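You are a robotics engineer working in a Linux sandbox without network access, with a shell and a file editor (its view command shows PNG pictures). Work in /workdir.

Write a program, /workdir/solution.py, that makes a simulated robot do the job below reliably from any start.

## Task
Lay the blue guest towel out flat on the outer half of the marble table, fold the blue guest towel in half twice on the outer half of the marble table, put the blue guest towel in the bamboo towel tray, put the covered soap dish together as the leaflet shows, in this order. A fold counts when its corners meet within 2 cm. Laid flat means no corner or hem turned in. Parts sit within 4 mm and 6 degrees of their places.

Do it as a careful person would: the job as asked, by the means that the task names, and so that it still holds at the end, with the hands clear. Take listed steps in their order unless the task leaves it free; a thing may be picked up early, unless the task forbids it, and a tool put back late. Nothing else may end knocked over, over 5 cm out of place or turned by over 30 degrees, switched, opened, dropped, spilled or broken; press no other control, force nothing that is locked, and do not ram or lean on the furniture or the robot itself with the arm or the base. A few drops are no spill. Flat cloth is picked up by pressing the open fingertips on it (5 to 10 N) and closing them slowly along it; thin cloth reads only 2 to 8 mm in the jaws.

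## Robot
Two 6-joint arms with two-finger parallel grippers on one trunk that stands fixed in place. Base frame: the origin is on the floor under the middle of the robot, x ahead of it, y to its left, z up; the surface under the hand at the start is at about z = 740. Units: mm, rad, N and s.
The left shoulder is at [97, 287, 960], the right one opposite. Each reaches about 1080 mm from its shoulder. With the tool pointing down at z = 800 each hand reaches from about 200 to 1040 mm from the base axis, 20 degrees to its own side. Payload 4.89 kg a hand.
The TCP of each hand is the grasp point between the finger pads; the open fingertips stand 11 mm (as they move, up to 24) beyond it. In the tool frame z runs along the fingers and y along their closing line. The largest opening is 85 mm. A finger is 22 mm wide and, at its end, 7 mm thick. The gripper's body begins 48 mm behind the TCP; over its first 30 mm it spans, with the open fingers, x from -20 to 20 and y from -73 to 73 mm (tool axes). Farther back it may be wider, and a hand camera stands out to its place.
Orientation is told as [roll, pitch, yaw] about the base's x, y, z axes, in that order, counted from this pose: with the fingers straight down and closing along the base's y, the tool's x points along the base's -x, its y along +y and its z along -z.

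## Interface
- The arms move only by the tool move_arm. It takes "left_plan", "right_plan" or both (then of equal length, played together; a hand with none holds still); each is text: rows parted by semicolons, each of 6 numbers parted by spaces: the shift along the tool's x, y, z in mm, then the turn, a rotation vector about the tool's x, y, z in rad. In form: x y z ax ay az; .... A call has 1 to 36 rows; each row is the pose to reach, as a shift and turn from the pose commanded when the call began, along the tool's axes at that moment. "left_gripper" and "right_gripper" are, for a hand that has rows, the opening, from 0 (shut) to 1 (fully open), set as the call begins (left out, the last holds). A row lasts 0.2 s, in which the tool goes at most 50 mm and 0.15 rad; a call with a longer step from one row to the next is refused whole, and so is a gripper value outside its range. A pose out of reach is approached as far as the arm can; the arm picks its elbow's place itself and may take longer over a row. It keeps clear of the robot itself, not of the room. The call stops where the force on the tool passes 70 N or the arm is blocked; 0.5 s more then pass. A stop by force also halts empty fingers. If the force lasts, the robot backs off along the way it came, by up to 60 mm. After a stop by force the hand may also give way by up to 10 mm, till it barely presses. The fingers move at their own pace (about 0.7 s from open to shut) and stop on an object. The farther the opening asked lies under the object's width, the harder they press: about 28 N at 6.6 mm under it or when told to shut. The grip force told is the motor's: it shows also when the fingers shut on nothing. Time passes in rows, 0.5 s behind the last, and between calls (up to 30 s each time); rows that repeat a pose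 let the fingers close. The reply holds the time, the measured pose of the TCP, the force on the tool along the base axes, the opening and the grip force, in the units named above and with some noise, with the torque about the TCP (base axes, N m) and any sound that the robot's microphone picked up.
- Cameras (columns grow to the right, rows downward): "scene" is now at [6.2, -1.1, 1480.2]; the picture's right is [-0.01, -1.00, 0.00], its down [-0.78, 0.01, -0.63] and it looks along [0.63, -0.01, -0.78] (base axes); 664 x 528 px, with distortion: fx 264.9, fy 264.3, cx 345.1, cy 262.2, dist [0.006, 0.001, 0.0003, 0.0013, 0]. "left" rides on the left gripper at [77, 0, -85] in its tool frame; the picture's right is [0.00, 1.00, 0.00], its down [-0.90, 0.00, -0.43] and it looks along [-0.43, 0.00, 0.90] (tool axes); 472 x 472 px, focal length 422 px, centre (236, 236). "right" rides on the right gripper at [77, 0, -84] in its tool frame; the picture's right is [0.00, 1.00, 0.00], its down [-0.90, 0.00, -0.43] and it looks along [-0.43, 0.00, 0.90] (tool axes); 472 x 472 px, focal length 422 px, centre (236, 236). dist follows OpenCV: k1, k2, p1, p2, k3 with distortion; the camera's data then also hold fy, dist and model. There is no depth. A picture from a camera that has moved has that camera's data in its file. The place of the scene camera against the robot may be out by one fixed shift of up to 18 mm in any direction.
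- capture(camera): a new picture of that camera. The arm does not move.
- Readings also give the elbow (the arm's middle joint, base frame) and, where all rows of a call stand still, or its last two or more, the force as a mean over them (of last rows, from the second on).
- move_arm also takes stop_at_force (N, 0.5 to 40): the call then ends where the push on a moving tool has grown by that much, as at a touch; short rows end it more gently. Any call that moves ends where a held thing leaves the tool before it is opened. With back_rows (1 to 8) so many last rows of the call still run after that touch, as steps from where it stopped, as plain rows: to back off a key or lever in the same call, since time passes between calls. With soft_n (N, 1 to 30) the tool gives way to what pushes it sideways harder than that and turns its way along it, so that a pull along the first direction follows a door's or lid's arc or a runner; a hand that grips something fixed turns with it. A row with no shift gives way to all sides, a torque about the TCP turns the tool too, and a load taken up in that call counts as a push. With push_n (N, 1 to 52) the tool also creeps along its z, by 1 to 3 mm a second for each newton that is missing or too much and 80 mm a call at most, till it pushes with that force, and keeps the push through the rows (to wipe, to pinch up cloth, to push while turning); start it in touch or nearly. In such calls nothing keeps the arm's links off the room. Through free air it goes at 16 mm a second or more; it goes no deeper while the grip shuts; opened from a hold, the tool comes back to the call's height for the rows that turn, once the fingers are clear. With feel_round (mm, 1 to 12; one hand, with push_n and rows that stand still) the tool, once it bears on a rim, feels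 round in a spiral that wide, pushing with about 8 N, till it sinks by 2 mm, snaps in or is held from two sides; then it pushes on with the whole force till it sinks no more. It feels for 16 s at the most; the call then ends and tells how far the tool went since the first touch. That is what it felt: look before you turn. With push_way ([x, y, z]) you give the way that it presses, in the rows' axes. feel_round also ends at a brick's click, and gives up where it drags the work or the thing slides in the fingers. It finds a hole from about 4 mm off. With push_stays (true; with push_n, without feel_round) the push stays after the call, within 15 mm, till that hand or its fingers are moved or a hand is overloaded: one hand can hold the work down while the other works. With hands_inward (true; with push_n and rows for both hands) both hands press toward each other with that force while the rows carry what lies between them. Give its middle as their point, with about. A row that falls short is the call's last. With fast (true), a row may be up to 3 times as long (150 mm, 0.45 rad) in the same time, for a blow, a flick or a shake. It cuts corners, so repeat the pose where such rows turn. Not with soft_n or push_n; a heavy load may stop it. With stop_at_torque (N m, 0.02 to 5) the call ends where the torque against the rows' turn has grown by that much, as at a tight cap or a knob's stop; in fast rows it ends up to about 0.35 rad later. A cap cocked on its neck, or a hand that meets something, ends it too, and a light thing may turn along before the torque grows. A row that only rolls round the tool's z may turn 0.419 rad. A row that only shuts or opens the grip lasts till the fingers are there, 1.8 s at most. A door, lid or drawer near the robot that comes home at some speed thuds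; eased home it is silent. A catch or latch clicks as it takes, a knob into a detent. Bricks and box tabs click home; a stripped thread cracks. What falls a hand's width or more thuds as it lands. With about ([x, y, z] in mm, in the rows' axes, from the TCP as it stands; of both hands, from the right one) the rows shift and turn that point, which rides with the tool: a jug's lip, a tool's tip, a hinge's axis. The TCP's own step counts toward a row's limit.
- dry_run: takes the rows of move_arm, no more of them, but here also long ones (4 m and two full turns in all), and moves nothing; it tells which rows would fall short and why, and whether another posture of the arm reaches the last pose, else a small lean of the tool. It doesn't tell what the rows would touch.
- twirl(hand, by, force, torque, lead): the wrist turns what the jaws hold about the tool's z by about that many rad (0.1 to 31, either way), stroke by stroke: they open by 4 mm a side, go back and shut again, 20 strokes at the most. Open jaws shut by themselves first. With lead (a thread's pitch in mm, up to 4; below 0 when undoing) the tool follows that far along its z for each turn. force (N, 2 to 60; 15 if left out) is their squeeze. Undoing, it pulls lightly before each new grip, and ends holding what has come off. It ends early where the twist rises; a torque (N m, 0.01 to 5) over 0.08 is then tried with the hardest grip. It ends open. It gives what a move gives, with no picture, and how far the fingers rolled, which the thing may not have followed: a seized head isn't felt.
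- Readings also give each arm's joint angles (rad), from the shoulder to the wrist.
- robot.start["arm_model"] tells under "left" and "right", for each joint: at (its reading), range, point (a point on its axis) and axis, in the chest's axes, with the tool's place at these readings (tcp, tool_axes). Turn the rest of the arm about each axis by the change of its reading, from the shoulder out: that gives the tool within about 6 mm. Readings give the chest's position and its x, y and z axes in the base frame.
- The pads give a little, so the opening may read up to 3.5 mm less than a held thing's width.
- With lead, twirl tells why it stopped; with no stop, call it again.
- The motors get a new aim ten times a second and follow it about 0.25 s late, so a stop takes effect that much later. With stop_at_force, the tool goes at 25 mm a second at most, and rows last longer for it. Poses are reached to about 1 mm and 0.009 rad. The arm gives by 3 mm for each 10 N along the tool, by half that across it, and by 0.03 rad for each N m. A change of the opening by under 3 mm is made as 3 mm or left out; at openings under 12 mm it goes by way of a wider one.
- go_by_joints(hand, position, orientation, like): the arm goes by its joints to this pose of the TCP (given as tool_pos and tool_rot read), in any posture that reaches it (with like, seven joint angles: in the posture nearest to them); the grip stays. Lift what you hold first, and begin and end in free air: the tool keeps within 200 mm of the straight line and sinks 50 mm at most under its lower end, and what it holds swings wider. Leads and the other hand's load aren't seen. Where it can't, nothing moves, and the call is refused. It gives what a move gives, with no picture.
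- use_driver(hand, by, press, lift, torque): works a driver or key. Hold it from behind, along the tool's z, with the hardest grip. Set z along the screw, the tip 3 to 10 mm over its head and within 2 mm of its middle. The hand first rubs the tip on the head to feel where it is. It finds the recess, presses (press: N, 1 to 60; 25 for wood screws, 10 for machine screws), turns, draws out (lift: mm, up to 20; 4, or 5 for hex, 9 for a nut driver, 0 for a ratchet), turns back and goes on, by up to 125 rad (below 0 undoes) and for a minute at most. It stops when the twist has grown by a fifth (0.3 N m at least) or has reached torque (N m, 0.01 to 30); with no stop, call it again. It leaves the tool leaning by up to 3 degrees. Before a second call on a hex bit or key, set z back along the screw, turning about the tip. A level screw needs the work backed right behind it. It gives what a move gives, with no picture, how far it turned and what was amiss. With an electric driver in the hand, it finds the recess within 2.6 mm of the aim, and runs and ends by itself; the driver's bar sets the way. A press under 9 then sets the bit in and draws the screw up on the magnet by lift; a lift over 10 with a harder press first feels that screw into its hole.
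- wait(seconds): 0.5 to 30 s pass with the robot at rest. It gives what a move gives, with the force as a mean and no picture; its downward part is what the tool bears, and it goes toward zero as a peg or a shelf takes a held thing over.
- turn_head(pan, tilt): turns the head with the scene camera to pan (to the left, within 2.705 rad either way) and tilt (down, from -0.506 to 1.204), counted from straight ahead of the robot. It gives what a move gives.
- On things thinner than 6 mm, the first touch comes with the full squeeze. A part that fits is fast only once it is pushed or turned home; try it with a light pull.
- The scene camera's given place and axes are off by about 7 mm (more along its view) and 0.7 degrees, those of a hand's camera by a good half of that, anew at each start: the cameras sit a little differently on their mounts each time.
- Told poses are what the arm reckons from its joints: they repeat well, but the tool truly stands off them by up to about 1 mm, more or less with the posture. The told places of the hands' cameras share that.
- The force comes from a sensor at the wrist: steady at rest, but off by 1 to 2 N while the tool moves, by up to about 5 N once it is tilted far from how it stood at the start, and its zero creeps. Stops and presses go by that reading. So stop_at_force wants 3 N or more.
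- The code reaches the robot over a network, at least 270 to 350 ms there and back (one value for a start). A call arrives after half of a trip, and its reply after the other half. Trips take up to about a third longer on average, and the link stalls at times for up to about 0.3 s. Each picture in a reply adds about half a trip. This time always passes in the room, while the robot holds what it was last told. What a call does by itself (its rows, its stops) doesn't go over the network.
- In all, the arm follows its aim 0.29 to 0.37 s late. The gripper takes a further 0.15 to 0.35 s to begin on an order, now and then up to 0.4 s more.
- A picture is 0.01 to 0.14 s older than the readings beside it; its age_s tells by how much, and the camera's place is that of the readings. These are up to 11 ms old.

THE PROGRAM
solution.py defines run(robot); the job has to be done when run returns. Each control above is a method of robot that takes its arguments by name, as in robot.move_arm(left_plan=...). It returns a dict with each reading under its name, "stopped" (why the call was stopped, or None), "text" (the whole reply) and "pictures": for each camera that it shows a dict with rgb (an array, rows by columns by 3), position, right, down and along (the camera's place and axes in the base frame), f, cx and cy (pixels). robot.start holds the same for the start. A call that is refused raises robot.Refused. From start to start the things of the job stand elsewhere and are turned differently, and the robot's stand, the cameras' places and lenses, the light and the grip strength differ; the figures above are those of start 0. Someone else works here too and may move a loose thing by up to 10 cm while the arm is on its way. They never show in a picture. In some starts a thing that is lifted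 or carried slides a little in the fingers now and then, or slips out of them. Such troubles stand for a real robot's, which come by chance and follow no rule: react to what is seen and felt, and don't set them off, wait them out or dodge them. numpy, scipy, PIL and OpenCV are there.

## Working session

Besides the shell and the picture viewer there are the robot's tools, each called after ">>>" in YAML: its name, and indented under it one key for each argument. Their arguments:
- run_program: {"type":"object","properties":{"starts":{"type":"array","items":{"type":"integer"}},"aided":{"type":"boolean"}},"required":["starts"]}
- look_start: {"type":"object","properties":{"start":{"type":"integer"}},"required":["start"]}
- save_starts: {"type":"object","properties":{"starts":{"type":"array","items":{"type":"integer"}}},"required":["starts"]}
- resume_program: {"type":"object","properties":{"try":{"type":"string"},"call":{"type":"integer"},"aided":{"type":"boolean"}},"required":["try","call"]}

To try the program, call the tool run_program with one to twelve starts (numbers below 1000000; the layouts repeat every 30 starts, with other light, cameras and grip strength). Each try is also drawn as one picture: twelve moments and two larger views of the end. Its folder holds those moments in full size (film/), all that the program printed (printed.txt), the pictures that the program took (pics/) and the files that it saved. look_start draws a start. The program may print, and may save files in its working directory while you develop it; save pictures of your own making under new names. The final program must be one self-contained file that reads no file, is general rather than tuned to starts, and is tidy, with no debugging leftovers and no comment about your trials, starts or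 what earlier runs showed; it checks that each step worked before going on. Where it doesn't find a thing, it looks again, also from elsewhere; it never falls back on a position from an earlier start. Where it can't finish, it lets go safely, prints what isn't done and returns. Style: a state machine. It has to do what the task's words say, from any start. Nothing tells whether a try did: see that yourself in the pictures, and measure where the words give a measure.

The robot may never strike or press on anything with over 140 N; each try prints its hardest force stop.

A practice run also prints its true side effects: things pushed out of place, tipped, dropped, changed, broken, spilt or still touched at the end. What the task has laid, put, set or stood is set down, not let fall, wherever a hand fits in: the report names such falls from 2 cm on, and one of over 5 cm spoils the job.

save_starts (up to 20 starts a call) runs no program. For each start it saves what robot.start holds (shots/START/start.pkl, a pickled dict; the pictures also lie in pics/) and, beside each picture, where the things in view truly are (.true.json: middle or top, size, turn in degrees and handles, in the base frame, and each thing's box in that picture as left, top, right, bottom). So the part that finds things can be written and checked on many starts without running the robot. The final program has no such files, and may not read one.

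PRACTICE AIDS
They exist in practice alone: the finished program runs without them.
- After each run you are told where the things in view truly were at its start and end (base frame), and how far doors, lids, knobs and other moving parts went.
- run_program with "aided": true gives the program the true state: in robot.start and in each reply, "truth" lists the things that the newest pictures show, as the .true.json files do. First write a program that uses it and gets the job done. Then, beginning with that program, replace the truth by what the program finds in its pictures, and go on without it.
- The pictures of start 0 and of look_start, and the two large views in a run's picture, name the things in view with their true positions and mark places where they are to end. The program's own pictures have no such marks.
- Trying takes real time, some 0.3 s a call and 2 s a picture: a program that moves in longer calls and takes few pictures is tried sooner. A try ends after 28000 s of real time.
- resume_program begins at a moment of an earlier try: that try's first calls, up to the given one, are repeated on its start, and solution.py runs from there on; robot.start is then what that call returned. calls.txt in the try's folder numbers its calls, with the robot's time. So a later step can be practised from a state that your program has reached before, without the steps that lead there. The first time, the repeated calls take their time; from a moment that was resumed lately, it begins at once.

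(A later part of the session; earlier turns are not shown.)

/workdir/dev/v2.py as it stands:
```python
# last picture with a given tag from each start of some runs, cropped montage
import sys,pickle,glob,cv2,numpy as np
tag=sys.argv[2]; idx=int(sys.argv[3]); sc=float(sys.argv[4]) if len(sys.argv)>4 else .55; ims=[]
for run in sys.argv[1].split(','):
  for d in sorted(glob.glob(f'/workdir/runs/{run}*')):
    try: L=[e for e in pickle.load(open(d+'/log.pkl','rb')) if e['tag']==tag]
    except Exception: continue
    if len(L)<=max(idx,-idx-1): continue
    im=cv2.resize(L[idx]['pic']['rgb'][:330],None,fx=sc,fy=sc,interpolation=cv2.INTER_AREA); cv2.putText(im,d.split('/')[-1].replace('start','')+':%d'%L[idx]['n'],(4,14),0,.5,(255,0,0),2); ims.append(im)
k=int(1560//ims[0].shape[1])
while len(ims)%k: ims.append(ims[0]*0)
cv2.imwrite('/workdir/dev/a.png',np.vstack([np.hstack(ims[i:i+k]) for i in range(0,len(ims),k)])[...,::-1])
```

>>> run_program:
  starts: [0,12,4,1,3,13,10,7,18,24,16,25]
  aided: true

```text
start 0: the program ran to its end; ended at 156 s after 81 calls; force stops 0; side effects: gs tray was pushed out of place; picture: runs/015_start0/film.png
truly, at the start (base frame, mm): blue guest towel middle [611.0, -11.0, 762.0], its own corners [[713.0, -77.0, 743.0], [600.0, -56.0, 743.0], [502.0, -104.0, 759.0], [613.0, 149.0, 748.0]], 29% lying open; outer half of the marble table top [613.0, 0.0, 740.0], turned 90.0 degrees; tray top [527.0, -401.0, 746.0], turned -90.0 degrees; bamboo drain grid middle [512.0, 440.0, 755.0], turned -120.0 degrees; lavender guest soap middle [429.0, 292.0, 757.0], turned -98.0 degrees; lavender guest soap middle [515.0, 263.0, 759.0], turned 147.0 degrees; china soap dish cover middle [744.0, 455.0, 786.0],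 turned -105.0 degrees; china soap dish middle [620.0, 355.0, 758.0], turned -90.0 degrees; soap board middle [608.0, 355.0, 744.0], turned -90.0 degrees; bamboo towel tray middle [527.0, -401.0, 754.0], turned -90.0 degrees
truly, at the end (base frame, mm): blue guest towel middle [437.0, 97.0, 750.0], its own corners [[368.0, -12.0, 741.0], [375.0, -3.0, 733.0], [366.0, 0.0, 752.0], [368.0, -15.0, 747.0]], 27% lying open; outer half of the marble table top [613.0, 0.0, 740.0], turned 90.0 degrees; tray top [526.0, -482.0, 746.0], turned -90.0 degrees; bamboo drain grid middle [512.0, 440.0, 755.0], turned -120.0 degrees; lavender guest soap middle [429.0, 292.0, 757.0], turned -98.0 degrees; lavender guest soap middle [515.0, 263.0, 759.0], turned 147.0 degrees; china soap dish cover middle [744.0, 455.0, 786.0], turned -105.0 degrees; china soap dish middle [620.0, 355.0, 758.0], turned -90.0 degrees; soap board middle [608.0, 355.0, 744.0], turned -90.0 degrees
Interrupted: the right hand fell short
Not done: put the towel in the tray
Not done: put the soap dish together

start 12: the program ran to its end; ended at 197 s after 107 calls; force stops 0; side effects: none; picture: runs/015_start12/film.png
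truly, at the start (base frame, mm): blue guest towel middle [613.0, 166.0, 759.0], its own corners [[716.0, 85.0, 743.0], [602.0, 119.0, 742.0], [474.0, 94.0, 763.0], [625.0, 328.0, 746.0]], 33% lying open; outer half of the marble table top [613.0, 100.0, 740.0], turned 90.0 degrees; tray top [537.0, -306.0, 746.0], turned -91.0 degrees; bamboo drain grid middle [488.0, 559.0, 758.0], turned -15.0 degrees; lavender guest soap middle [471.0, 371.0, 759.0], turned 85.0 degrees; lavender guest soap middle [443.0, 462.0, 759.0], turned -7.0 degrees; china soap dish cover middle [766.0, 551.0, 785.0], turned 36.0 degrees; china soap dish middle [620.0, 455.0, 758.0], turned -90.0 degrees; soap board middle [608.0, 455.0, 744.0], turned -90.0 degrees; soap dish leaflet middle [909.0, 142.0, 873.0], turned -86.0 degrees; bamboo towel tray middle [537.0, -306.0, 754.0], turned -91.0 degrees
truly, at the end (base frame, mm): blue guest towel middle [527.0, -318.0, 757.0], its own corners [[456.0, -428.0, 756.0], [458.0, -426.0, 749.0], [458.0, -413.0, 768.0], [460.0, -430.0, 761.0]], 26% lying open; outer half of the marble table top [613.0, 100.0, 740.0], turned 90.0 degrees; tray top [538.0, -306.0, 746.0], turned -91.0 degrees; bamboo drain grid middle [488.0, 559.0, 758.0], turned -15.0 degrees; lavender guest soap middle [471.0, 371.0, 759.0], turned 85.0 degrees; lavender guest soap middle [443.0, 462.0, 759.0], turned -7.0 degrees; china soap dish cover middle [766.0, 551.0, 785.0], turned 36.0 degrees; bamboo towel tray middle [538.0, -306.0, 754.0], turned -91.0 degrees; china soap dish middle [620.0, 455.0, 758.0], turned -90.0 degrees; soap board middle [608.0, 455.0, 744.0], turned -90.0 degrees
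Not done: put the soap dish together

start 4: the program ran to its end; ended at 197 s after 105 calls; force stops 0; side effects: none; picture: runs/015_start4/film.png
truly, at the start (base frame, mm): blue guest towel middle [607.0, 2.0, 762.0], its own corners [[706.0, -71.0, 743.0], [595.0, -28.0, 743.0], [503.0, -64.0, 778.0], [642.0, 167.0, 746.0]], 29% lying open; outer half of the marble table top [613.0, 50.0, 740.0], turned 90.0 degrees; tray top [547.0, -306.0, 746.0], turned -89.0 degrees; bamboo drain grid middle [533.0, 346.0, 755.0], turned -91.0 degrees; lavender guest soap middle [427.0, 380.0, 757.0], turned 127.0 degrees; lavender guest soap middle [718.0, 331.0, 759.0], turned 85.0 degrees; china soap dish cover middle [759.0, 468.0, 787.0], turned 151.0 degrees; china soap dish middle [620.0, 405.0, 758.0], turned -90.0 degrees; soap board middle [608.0, 405.0, 744.0], turned -90.0 degrees; bamboo towel tray middle [547.0, -306.0, 754.0], turned -89.0 degrees
truly, at the end (base frame, mm): blue guest towel middle [538.0, -320.0, 757.0], its own corners [[467.0, -432.0, 755.0], [471.0, -423.0, 749.0], [467.0, -416.0, 767.0], [472.0, -432.0, 761.0]], 26% lying open; outer half of the marble table top [613.0, 50.0, 740.0], turned 90.0 degrees; tray top [548.0, -306.0, 746.0], turned -90.0 degrees; bamboo drain grid middle [533.0, 346.0, 755.0], turned -91.0 degrees; lavender guest soap middle [427.0, 380.0, 757.0], turned 127.0 degrees; lavender guest soap middle [718.0, 331.0, 759.0], turned 85.0 degrees; china soap dish cover middle [759.0, 468.0, 787.0], turned 151.0 degrees; bamboo towel tray middle [548.0, -306.0, 754.0], turned -90.0 degrees; china soap dish middle [620.0, 405.0, 758.0], turned -90.0 degrees; soap board middle [608.0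, 405.0, 744.0], turned -90.0 degrees
Not done: put the soap dish together

start 1: the program ran to its end; ended at 196 s after 105 calls; force stops 0; side effects: none; picture: runs/015_start1/film.png
truly, at the start (base frame, mm): blue guest towel middle [704.0, 136.0, 760.0], its own corners [[785.0, 35.0, 744.0], [682.0, 96.0, 743.0], [574.0, 87.0, 779.0], [751.0, 292.0, 747.0]], 32% lying open; outer half of the marble table top [663.0, 150.0, 740.0], turned 90.0 degrees; tray top [595.0, -162.0, 746.0], turned -98.0 degrees; bamboo drain grid middle [553.0, 595.0, 755.0], turned 134.0 degrees; lavender guest soap middle [493.0, 479.0, 759.0], turned -157.0 degrees; lavender guest soap middle [578.0, 455.0, 759.0], turned -93.0 degrees; china soap dish cover middle [783.0, 505.0, 787.0], turned -90.0 degrees; bamboo towel tray middle [595.0, -162.0, 754.0], turned -98.0 degrees; soap board middle [658.0, 505.0, 744.0], turned -90.0 degrees; china soap dish middle [670.0, 505.0, 758.0], turned -90.0 degrees
truly, at the end (base frame, mm): blue guest towel middle [584.0, -181.0, 757.0], its own corners [[500.0, -282.0, 755.0], [504.0, -278.0, 749.0], [502.0, -265.0, 768.0], [500.0, -282.0, 761.0]], 26% lying open; outer half of the marble table top [663.0, 150.0, 740.0], turned 90.0 degrees; tray top [594.0, -164.0, 746.0], turned -98.0 degrees; bamboo drain grid middle [553.0, 595.0, 755.0], turned 134.0 degrees; lavender guest soap middle [493.0, 479.0, 759.0], turned -157.0 degrees; lavender guest soap middle [578.0, 455.0, 759.0], turned -93.0 degrees; china soap dish cover middle [783.0, 505.0, 787.0], turned -90.0 degrees; bamboo towel tray middle [594.0, -164.0, 754.0], turned -98.0 degrees; china soap dish middle [670.0, 505.0, 758.0], turned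 -90.0 degrees; soap board middle [658.0, 505.0, 744.0], turned -90.0 degrees
Not done: put the soap dish together

start 3: the program ran to its end; ended at 196 s after 100 calls; force stops 0; side effects: gs tray was pushed out of place; picture: runs/015_start3/film.png
truly, at the start (base frame, mm): blue guest towel middle [493.0, 239.0, 760.0], its own corners [[583.0, 142.0, 743.0], [472.0, 199.0, 743.0], [368.0, 186.0, 777.0], [546.0, 397.0, 749.0]], 31% lying open; outer half of the marble table top [513.0, 200.0, 740.0], turned 90.0 degrees; tray top [444.0, -179.0, 746.0], turned -89.0 degrees; lavender guest soap middle [329.0, 451.0, 756.0], turned -164.0 degrees; lavender guest soap middle [371.0, 533.0, 759.0], turned -166.0 degrees; china soap dish cover middle [633.0, 555.0, 787.0], turned -90.0 degrees; china soap dish middle [520.0, 555.0, 758.0], turned -90.0 degrees; soap board middle [508.0, 555.0, 744.0], turned -90.0 degrees; soap dish leaflet middle [792.0, 217.0, 873.0], turned -107.0 degrees; bamboo towel tray middle [444.0, -179.0, 754.0], turned -89.0 degrees
truly, at the end (base frame, mm): blue guest towel middle [338.0, 223.0, 751.0], its own corners [[274.0, 129.0, 738.0], [276.0, 136.0, 734.0], [269.0, 112.0, 749.0], [273.0, 99.0, 737.0]], 28% lying open; outer half of the marble table top [513.0, 200.0, 740.0], turned 90.0 degrees; tray top [444.0, -290.0, 746.0], turned -89.0 degrees; bamboo drain grid middle [343.0, 658.0, 755.0], turned -70.0 degrees; lavender guest soap middle [329.0, 451.0, 756.0], turned -164.0 degrees; lavender guest soap middle [371.0, 533.0, 759.0], turned -166.0 degrees; china soap dish cover middle [633.0, 555.0, 787.0], turned -90.0 degrees; china soap dish middle [520.0, 555.0, 758.0], turned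 -90.0 degrees; soap board middle [508.0, 555.0, 744.0], turned -90.0 degrees; bamboo towel tray middle [444.0, -290.0, 754.0], turned -89.0 degrees
Interrupted: the right hand fell short
Not done: put the towel in the tray
Not done: put the soap dish together

start 13: the program ran to its end; ended at 199 s after 106 calls; force stops 0; side effects: none; picture: runs/015_start13/film.png
truly, at the start (base frame, mm): blue guest towel middle [639.0, 171.0, 762.0], its own corners [[734.0, 95.0, 743.0], [627.0, 134.0, 742.0], [529.0, 93.0, 776.0], [661.0, 330.0, 747.0]], 29% lying open; outer half of the marble table top [613.0, 150.0, 740.0], turned 90.0 degrees; tray top [547.0, -187.0, 746.0], turned -87.0 degrees; bamboo drain grid middle [466.0, 589.0, 755.0], turned -53.0 degrees; lavender guest soap middle [449.0, 420.0, 759.0], turned -101.0 degrees; lavender guest soap middle [530.0, 482.0, 759.0], turned -63.0 degrees; china soap dish cover middle [733.0, 505.0, 787.0], turned -90.0 degrees; china soap dish middle [620.0, 505.0, 758.0], turned -90.0 degrees; soap board middle [608.0, 505.0, 744.0], turned -90.0 degrees; bamboo towel tray middle [547.0, -187.0, 754.0], turned -87.0 degrees
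truly, at the end (base frame, mm): blue guest towel middle [539.0, -202.0, 757.0], its own corners [[474.0, -314.0, 755.0], [476.0, -307.0, 749.0], [473.0, -303.0, 767.0], [477.0, -320.0, 760.0]], 27% lying open; outer half of the marble table top [613.0, 150.0, 740.0], turned 90.0 degrees; tray top [547.0, -188.0, 746.0], turned -88.0 degrees; bamboo drain grid middle [466.0, 589.0, 755.0], turned -53.0 degrees; lavender guest soap middle [449.0, 420.0, 759.0], turned -101.0 degrees; lavender guest soap middle [530.0, 482.0, 759.0], turned -63.0 degrees; china soap dish cover middle [733.0, 505.0, 787.0], turned -90.0 degrees; bamboo towel tray middle [547.0, -188.0, 754.0], turned -88.0 degrees; china soap dish middle [620.0, 505.0, 758.0], turned -90.0 degrees; soap board middle [608.0, 505.0, 744.0], turned -90.0 degrees
Not done: put the soap dish together

start 10: the program ran to its end; ended at 187 s after 99 calls; force stops 0; side effects: gs tray was pushed out of place; picture: runs/015_start10/film.png
truly, at the start (base frame, mm): blue guest towel middle [487.0, 90.0, 763.0], its own corners [[586.0, 13.0, 743.0], [470.0, 50.0, 743.0], [376.0, -4.0, 757.0], [494.0, 233.0, 768.0]], 24% lying open; outer half of the marble table top [513.0, 50.0, 740.0], turned 90.0 degrees; tray top [438.0, -337.0, 746.0], turned -88.0 degrees; bamboo drain grid middle [399.0, 442.0, 759.0], turned 164.0 degrees; lavender guest soap middle [362.0, 355.0, 759.0], turned -86.0 degrees; lavender guest soap middle [428.0, 355.0, 759.0], turned -93.0 degrees; china soap dish cover middle [633.0, 405.0, 787.0], turned -90.0 degrees; china soap dish middle [520.0, 405.0, 758.0], turned -90.0 degrees; soap board middle [508.0, 405.0, 744.0], turned -90.0 degrees;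 bamboo towel tray middle [438.0, -337.0, 754.0], turned -88.0 degrees; soap dish leaflet middle [824.0, 206.0, 873.0], turned -90.0 degrees
truly, at the end (base frame, mm): blue guest towel middle [341.0, 167.0, 751.0], its own corners [[272.0, 58.0, 746.0], [279.0, 66.0, 739.0], [268.0, 73.0, 759.0], [270.0, 55.0, 753.0]], 26% lying open; outer half of the marble table top [513.0, 50.0, 740.0], turned 90.0 degrees; tray top [439.0, -412.0, 746.0], turned -88.0 degrees; bamboo drain grid middle [399.0, 442.0, 759.0], turned 164.0 degrees; lavender guest soap middle [362.0, 355.0, 759.0], turned -86.0 degrees; lavender guest soap middle [428.0, 355.0, 759.0], turned -93.0 degrees; china soap dish cover middle [633.0, 405.0, 787.0], turned -90.0 degrees; china soap dish middle [520.0, 405.0, 758.0], turned -90.0 degrees; soap board middle [508.0, 405.0, 744.0], turned -90.0 degrees
Interrupted: the right hand fell short
Not done: put the towel in the tray
Not done: put the soap dish together

start 7: the program ran to its end; ended at 195 s after 111 calls; force stops 0; side effects: none; picture: runs/015_start7/film.png
truly, at the start (base frame, mm): blue guest towel middle [593.0, 151.0, 761.0], its own corners [[701.0, 86.0, 743.0], [588.0, 108.0, 743.0], [473.0, 56.0, 747.0], [582.0, 313.0, 747.0]], 32% lying open; outer half of the marble table top [563.0, 150.0, 740.0], turned 90.0 degrees; tray top [481.0, -205.0, 746.0], turned -90.0 degrees; bamboo drain grid middle [459.0, 597.0, 755.0], turned 127.0 degrees; lavender guest soap middle [408.0, 439.0, 759.0], turned -19.0 degrees; lavender guest soap middle [478.0, 455.0, 759.0], turned -93.0 degrees; china soap dish cover middle [683.0, 505.0, 787.0], turned -90.0 degrees; china soap dish middle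 [570.0, 505.0, 758.0], turned -90.0 degrees; soap board middle [558.0, 505.0, 744.0], turned -90.0 degrees; bamboo towel tray middle [481.0, -205.0, 754.0], turned -90.0 degrees; soap dish leaflet middle [868.0, 221.0, 873.0], turned -84.0 degrees
truly, at the end (base frame, mm): blue guest towel middle [403.0, 181.0, 753.0], its own corners [[342.0, 65.0, 751.0], [341.0, 76.0, 743.0], [332.0, 172.0, 767.0], [327.0, 147.0, 781.0]], 27% lying open; outer half of the marble table top [563.0, 150.0, 740.0], turned 90.0 degrees; tray top [482.0, -204.0, 746.0], turned -90.0 degrees; bamboo drain grid middle [459.0, 597.0, 755.0], turned 127.0 degrees; lavender guest soap middle [408.0, 439.0, 759.0], turned -19.0 degrees; lavender guest soap middle [478.0, 455.0, 759.0], turned -93.0 degrees; china soap dish cover middle [683.0, 505.0, 787.0], turned -90.0 degrees; bamboo towel tray middle [482.0, -204.0, 754.0], turned -90.0 degrees; china soap dish middle [570.0, 505.0, 758.0], turned -90.0 degrees; soap board middle [558.0, 505.0, 744.0], turned -90.0 degrees
Giving up: could not slide the towel to the edge
Not done: put the towel in the tray
Not done: put the soap dish together

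start 18: the program ran to its end; ended at 161 s after 83 calls; force stops 0; side effects: gs tray was pushed out of place; picture: runs/015_start18/film.png
truly, at the start (base frame, mm): blue guest towel middle [575.0, 110.0, 761.0], its own corners [[660.0, 19.0, 743.0], [555.0, 76.0, 743.0], [445.0, 69.0, 786.0], [617.0, 269.0, 748.0]], 32% lying open; outer half of the marble table top [563.0, 50.0, 740.0], turned 90.0 degrees; tray top [493.0, -341.0, 746.0], turned -90.0 degrees; bamboo drain grid middle [469.0, 475.0, 755.0], turned -110.0 degrees; lavender guest soap middle [397.0, 326.0, 759.0], turned 21.0 degrees; lavender guest soap middle [478.0, 355.0, 759.0], turned -93.0 degrees; china soap dish cover middle [683.0, 405.0, 787.0], turned -90.0 degrees; china soap dish middle [570.0, 405.0, 758.0], turned -90.0 degrees; soap board middle [558.0, 405.0, 744.0], turned -90.0 degrees; bamboo towel tray middle [493.0, -341.0, 754.0], turned -90.0 degrees
truly, at the end (base frame, mm): blue guest towel middle [394.0, 161.0, 751.0], its own corners [[321.0, 57.0, 742.0], [330.0, 66.0, 737.0], [324.0, 62.0, 756.0], [323.0, 46.0, 746.0]], 27% lying open; outer half of the marble table top [563.0, 50.0, 740.0], turned 90.0 degrees; tray top [494.0, -418.0, 746.0], turned -89.0 degrees; bamboo drain grid middle [469.0, 475.0, 755.0], turned -110.0 degrees; lavender guest soap middle [397.0, 326.0, 759.0], turned 21.0 degrees; lavender guest soap middle [478.0, 355.0, 759.0], turned -93.0 degrees; china soap dish cover middle [683.0, 405.0, 787.0], turned -90.0 degrees; china soap dish middle [570.0, 405.0, 758.0], turned -90.0 degrees; soap board middle [558.0, 405.0, 744.0], turned -90.0 degrees
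Interrupted: the right hand fell short
Not done: put the towel in the tray
Not done: put the soap dish together

start 24: the program ran to its end; ended at 201 s after 100 calls; force stops 0; side effects: gs tray was pushed out of place; picture: runs/015_start24/film.png
truly, at the start (base frame, mm): blue guest towel middle [494.0, 95.0, 762.0], its own corners [[600.0, 31.0, 743.0], [488.0, 53.0, 743.0], [404.0, 0.0, 776.0], [489.0, 255.0, 747.0]], 29% lying open; outer half of the marble table top [513.0, 100.0, 740.0], turned 90.0 degrees; tray top [442.0, -218.0, 746.0], turned -89.0 degrees; bamboo drain grid middle [410.0, 485.0, 759.0], turned 176.0 degrees; lavender guest soap middle [350.0, 396.0, 759.0], turned -119.0 degrees; lavender guest soap middle [437.0, 395.0, 759.0], turned 74.0 degrees; china soap dish cover middle [665.0, 528.0, 786.0], turned -162.0 degrees; china soap dish middle [520.0, 455.0, 758.0], turned -90.0 degrees; soap board middle [508.0, 455.0, 744.0], turned -90.0 degrees; bamboo towel tray middle [442.0, -218.0, 754.0], turned -89.0 degrees
truly, at the end (base frame, mm): blue guest towel middle [342.0, 214.0, 751.0], its own corners [[274.0, 109.0, 745.0], [283.0, 109.0, 741.0], [272.0, 117.0, 759.0], [269.0, 100.0, 755.0]], 27% lying open; outer half of the marble table top [513.0, 100.0, 740.0], turned 90.0 degrees; bamboo drain grid middle [410.0, 485.0, 759.0], turned 176.0 degrees; lavender guest soap middle [350.0, 396.0, 759.0], turned -119.0 degrees; lavender guest soap middle [437.0, 395.0, 759.0], turned 74.0 degrees; china soap dish cover middle [665.0, 528.0, 786.0], turned -162.0 degrees; china soap dish middle [520.0, 455.0, 758.0], turned -90.0 degrees; soap board middle [508.0, 455.0, 744.0], turned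 -90.0 degrees
Interrupted: the right hand fell short
Not done: put the towel in the tray
Not done: put the soap dish together

start 16: the program ran to its end; ended at 211 s after 108 calls; force stops 0; side effects: none; picture: runs/015_start16/film.png
truly, at the start (base frame, mm): blue guest towel middle [625.0, 141.0, 762.0], its own corners [[729.0, 74.0, 743.0], [616.0, 104.0, 742.0], [534.0, 60.0, 775.0], [640.0, 304.0, 747.0]], 29% lying open; outer half of the marble table top [613.0, 100.0, 740.0], turned 90.0 degrees; tray top [533.0, -215.0, 746.0], turned -89.0 degrees; bamboo drain grid middle [507.0, 540.0, 759.0], turned -150.0 degrees; lavender guest soap middle [449.0, 349.0, 757.0], turned 89.0 degrees; lavender guest soap middle [508.0, 442.0, 759.0], turned -7.0 degrees; china soap dish cover middle [733.0, 455.0, 787.0], turned -90.0 degrees; bamboo towel tray middle [533.0, -215.0, 754.0], turned -89.0 degrees; china soap dish middle [620.0, 455.0, 758.0], turned -90.0 degrees; soap board middle [608.0, 455.0, 744.0], turned -90.0 degrees
truly, at the end (base frame, mm): blue guest towel middle [527.0, -229.0, 757.0], its own corners [[459.0, -342.0, 755.0], [462.0, -340.0, 749.0], [460.0, -325.0, 768.0], [458.0, -343.0, 763.0]], 27% lying open; outer half of the marble table top [613.0, 100.0, 740.0], turned 90.0 degrees; tray top [532.0, -215.0, 746.0], turned -89.0 degrees; bamboo drain grid middle [507.0, 540.0, 759.0], turned -150.0 degrees; lavender guest soap middle [449.0, 349.0, 757.0], turned 89.0 degrees; lavender guest soap middle [508.0, 442.0, 759.0], turned -7.0 degrees; china soap dish cover middle [733.0, 455.0, 787.0], turned -90.0 degrees; bamboo towel tray middle [532.0, -215.0, 754.0], turned -89.0 degrees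; china soap dish middle [620.0, 455.0, 758.0], turned -90.0 degrees; soap board middle [608.0, 455.0, 744.0], turned -90.0 degrees
Not done: put the soap dish together

start 25: the program ran to its end; ended at 192 s after 103 calls; force stops 0; side effects: none; picture: runs/015_start25/film.png
truly, at the start (base frame, mm): blue guest towel middle [716.0, 62.0, 761.0], its own corners [[812.0, -18.0, 743.0], [706.0, 21.0, 743.0], [590.0, -9.0, 773.0], [727.0, 218.0, 747.0]], 31% lying open; outer half of the marble table top [713.0, 0.0, 740.0], turned 90.0 degrees; tray top [646.0, -409.0, 746.0], turned -89.0 degrees; bamboo drain grid middle [584.0, 451.0, 755.0], turned -144.0 degrees; lavender guest soap middle [840.0, 317.0, 759.0], turned 96.0 degrees; lavender guest soap middle [582.0, 293.0, 759.0], turned -152.0 degrees; china soap dish cover middle [863.0, 438.0, 785.0], turned 17.0 degrees; china soap dish middle [720.0, 355.0, 758.0], turned -90.0 degrees; soap board middle [708.0, 355.0, 744.0], turned -90.0 degrees; bamboo towel tray middle [646.0, -409.0, 754.0], turned -89.0 degrees
truly, at the end (base frame, mm): blue guest towel middle [637.0, -423.0, 757.0], its own corners [[573.0, -530.0, 755.0], [573.0, -526.0, 749.0], [568.0, -526.0, 767.0], [571.0, -542.0, 759.0]], 27% lying open; outer half of the marble table top [713.0, 0.0, 740.0], turned 90.0 degrees; tray top [647.0, -410.0, 746.0], turned -88.0 degrees; bamboo drain grid middle [584.0, 451.0, 755.0], turned -144.0 degrees; lavender guest soap middle [840.0, 317.0, 759.0], turned 96.0 degrees; lavender guest soap middle [582.0, 293.0, 759.0], turned -152.0 degrees; china soap dish cover middle [863.0, 438.0, 785.0], turned 17.0 degrees; bamboo towel tray middle [647.0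, -410.0, 754.0], turned -88.0 degrees; china soap dish middle [720.0, 355.0, 758.0], turned -90.0 degrees; soap board middle [708.0, 355.0, 744.0], turned -90.0 degrees
Not done: put the soap dish together
```

```bash
cd /workdir; cat > dev/r.sh <<'E'
#!/bin/sh
for d in /workdir/runs/$1*; do echo "== $(basename $d) $(grep -m1 '^start' $d/log.txt | cut -d' ' -f3-)"; grep -E "RESULT ($2)|SHORT|NOTE edge|Traceback|Error" $d/log.txt | sed 's/RESULT //; s/ \+/ /g; s/\[ /[/g' | cut -c1-150; done
E
chmod +x dev/r.sh; dev/r.sh 015 "F1|F2|slide|round|clamped|stow|end"; cd dev; python3 v2.py 015 fold_across -1; cp a.png b.png; python3 v2.py 015 stow -1;  python3 -c "
import cv2,numpy as np; cv2.imwrite('a.png',np.vstack([cv2.imread('b.png'),cv2.imread('a.png')]))"
```

```text
== 015_start0 (45, 0.0, 50)
F1 left [-3 -9 8] right [-3 -9 10] base [441 192 743] [452 -252 744]
F2 [-4 -9 6] [-2 -12 12] [-4 3 19] base [447 -231 743] spread 15
 NOTE edge 398.8 [365.8 -17.1 753. ]
slide_to_edge [-7 -9 8] [-7 -12 14] [-9 3 19] base [375 -3 733] spread 15
 SHORT right [386.3 21.8 745.3] [362.4 -42.8 798.8] [-0.1 -0.1 -0.3] [8.6 60.5 0. 148.2 255.5 36.8 53.3]
== 015_start1 (45, 0.5, 50)
F1 left [-5 -8 11] right [-7 -8 11] base [494 379 743] [469 -62 743]
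F2 [-8 -8 6] [-9 -10 12] [-7 6 19] base [463 -40 743] spread 16
 NOTE edge 448.3 [416. -31. 753.]
slide_to_edge [-8 -8 8] [-11 -10 13] [-10 6 19] base [428 -21 737] spread 16
round [-8 -8 8] [-11 -10 13] [-10 6 19] base [428 -21 737] spread 16
clamped [-8 -8 7] [-11 -9 12] [-10 4 8] base [427 -21 759] spread 14
stow [-4 -4 6] [-4 -4 12] [-2 12 20] base [504 -438 749] spread 16
end [-4 -4 6] [-4 -4 12] [-2 13 19] base [504 -278 749] spread 17
== 015_start10 (75, 0.3, 50)
F1 left [3 -5 11] right [-5 -8 9] base [342 234 743] [342 -210 748]
F2 [-6 -6 7] [-7 -9 15] [-8 8 21] base [339 -194 745] spread 17
 NOTE edge 299.3 [267.1 54.8 753. ]
slide_to_edge [-7 -8 7] [-9 -11 14] [-11 7 20] base [279 66 739] spread 18
 SHORT right [286.8 93.7 745.3] [261.7 28.1 852.7] [-0.2 0.3 -0. ] [33. 50.4 0. 150.6 261.6 57.1 73. ]
== 015_start12 (60, 0.4, 50)
F1 left [-5 -9 11] right [-5 -6 14] base [430 304 743] [434 -137 743]
F2 [-6 -7 6] [-5 -9 12] [-2 6 18] base [433 -117 743] spread 15
 NOTE edge 398.2 [364.9 29.1 753. ]
slide_to_edge [-7 -7 7] [-7 -9 13] [-7 7 20] base [374 39 734] spread 16
round [-7 -7 7] [-7 -9 13] [-7 7 20] base [374 39 734] spread 16
clamped [-7 -7 6] [-8 -9 10] [-8 4 7] base [374 42 760] spread 13
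stow [-2 -2 7] [2 -3 12] [0 13 19] base [457 -495 749] spread 16
end [-2 -2 7] [2 -4 12] [0 13 19] base [458 -426 749] spread 17
== 015_start13 (60, 0.4, 64)
F1 left [-5 -9 8] right [-9 -8 11] base [433 372 743] [420 -73 743]
F2 [-9 -9 6] [-10 -16 11] [-9 -1 18] base [418 -52 743] spread 19
 NOTE edge 398.6 [365.6 29.2 753. ]
slide_to_edge [-9 -9 4] [-12 -16 9] [-12 0 15] base [379 46 737] spread 20
round [-9 -9 3] [-12 -16 9] [-12 0 15] base [379 46 737] spread 20
clamped [-9 -10 7] [-11 -16 14] [-12 -3 11] base [377 47 756] spread 19
stow [-2 -8 6] [0 -13 11] [-3 3 18] base [477 -448 749] spread 16
end [-2 -7 6] [1 -13 11] [-3 4 18] base [476 -307 749] spread 17
== 015_start16 (60, 0.4, 50)
F1 left [-4 -6 10] right [-10 -6 11] base [444 301 743] [439 -142 743]
F2 [-11 -6 6] [-13 -9 13] [-8 9 19] base [438 -126 743] spread 19
 NOTE edge 400.2 [367.5 27.3 753. ]
slide_to_edge [-11 -6 5] [-14 -9 10] [-10 9 17] base [382 37 740] spread 18
round [-11 -6 5] [-14 -9 10] [-10 9 17] base [382 37 740] spread 18
clamped [-11 -6 6] [-14 -8 13] [-12 6 7] base [382 38 759] spread 16
stow [-2 -1 6] [-3 -2 14] [-2 15 19] base [461 -522 749] spread 17
end [-3 -2 6] [-4 -3 14] [-2 15 19] base [462 -340 749] spread 18
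== 015_start18 (60, 0, 64)
F1 left [-8 -7 13] right [-8 -8 11] base [393 280 743] [369 -163 743]
F2 [-9 -8 5] [-7 -19 8] [-4 -3 18] base [366 -144 743] spread 20
 NOTE edge 349.5 [322.5 45. 753. ]
slide_to_edge [-9 -9 5] [-7 -20 9] [-6 -4 19] base [330 66 737] spread 21
 SHORT right [337. 83.9 745.3] [312.6 16.8 838.7] [-0.1 -0.3 0.2] [24.6 51.6 0. 147.8 256.6 49.3 67.1]
== 015_start24 (45, 0.5, 50)
F1 left [-2 -5 6] right [-10 0 7] base [331 274 743] [339 -171 746]
F2 [-9 0 6] [-13 -10 17] [-10 8 19] base [338 -160 743] spread 18
 NOTE edge 298.1 [268.2 96.3 753. ]
slide_to_edge [-9 0 4] [-14 -9 14] [-11 8 18] base [283 109 741] spread 17
 SHORT right [285.6 135.1 745.3] [261.3 70. 854.7] [0.2 -0.2 0.3] [40.3 47.5 0. 144.4 254.7 63. 76.7]
== 015_start25 (60, 0, 50)
F1 left [-5 -5 9] right [-4 -8 11] base [527 224 743] [533 -219 743]
F2 [-5 -7 5] [-10 -21 8] [-9 -5 17] base [532 -204 743] spread 23
 NOTE edge 497.9 [464.2 -153.1 753. ]
slide_to_edge [-5 -8 6] [-11 -21 8] [-12 -5 16] base [477 -131 735] spread 24
round [-5 -8 6] [-11 -21 8] [-12 -5 16] base [477 -131 735] spread 24
clamped [-8 -10 6] [-13 -23 12] [-13 -7 13] base [476 -131 754] spread 26
stow [0 -5 6] [-2 -17 10] [-5 0 18] base [573 -577 749] spread 17
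end [0 -4 6] [-2 -16 10] [-5 0 18] base [573 -526 749] spread 16
== 015_start3 (60, 0, 50)
F1 left [-3 -9 11] right [-1 -8 9] base [350 344 743] [332 -101 745]
F2 [-1 -7 5] [-2 -37 0] [-4 -23 14] base [326 -78 743] spread 37
 NOTE edge 298.3 [268.4 95.3 753. ]
slide_to_edge [-2 -7 4] [-3 -37 3] [-7 -24 15] base [276 136 734] spread 37
 SHORT right [285.9 134.1 745.3] [261.2 67.3 853.9] [-0.2 -0.1 0. ] [40. 47.3 0. 144.8 254.6 63. 76.6]
== 015_start4 (75, 0, 50)
F1 left [-5 -9 8] right [-8 -11 10] base [436 273 743] [431 -170 745]
F2 [-10 -11 6] [-7 -14 11] [-7 2 18] base [430 -150 743] spread 16
 NOTE edge 399.1 [363.9 26.6 753. ]
slide_to_edge [-9 -12 4] [-7 -15 10] [-9 2 16] base [375 42 738] spread 17
round [-9 -12 5] [-7 -15 10] [-9 2 16] base [375 42 738] spread 17
clamped [-10 -12 7] [-8 -14 13] [-10 -1 9] base [375 43 757] spread 16
stow [-4 -10 6] [0 -9 12] [-4 6 18] base [471 -545 749] spread 16
end [-4 -9 6] [1 -9 12] [-4 7 18] base [471 -423 749] spread 17
== 015_start7 (45, 0.5, 64)
F1 left [-7 -11 9] right [-2 -11 12] base [379 360 743] [384 -76 743]
F2 [-2 -11 9] [-12 63 41] [-7 82 25] base [385 -63 743] spread 93
 NOTE edge 349.5 [327.5 60.3 753. ]
slide_to_edge [-8 -11 12] [-14 65 52] [-7 83 40] base [320 70 726] spread 94
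 NOTE edge 349.7 [279. 72.4 753. ]
slide_to_edge [-13 -11 10] [-28 69 58] [-16 88 50] base [323 78 709] spread 99
 NOTE edge 349.8 [353.1 66.6 753. ]
slide_to_edge [0 -11 8] [-12 70 38] [-8 89 24] base [342 75 743] spread 100
 NOTE edge 349.6 [285.3 72.9 753. ]
slide_to_edge [-9 -10 10] [-23 76 50] [-10 99 39] base [321 80 714] spread 109
 NOTE edge 349.6 [353.6 68.1 753. ]
slide_to_edge [1 -11 8] [-14 71 38] [-9 96 24] base [341 76 743] spread 107
```

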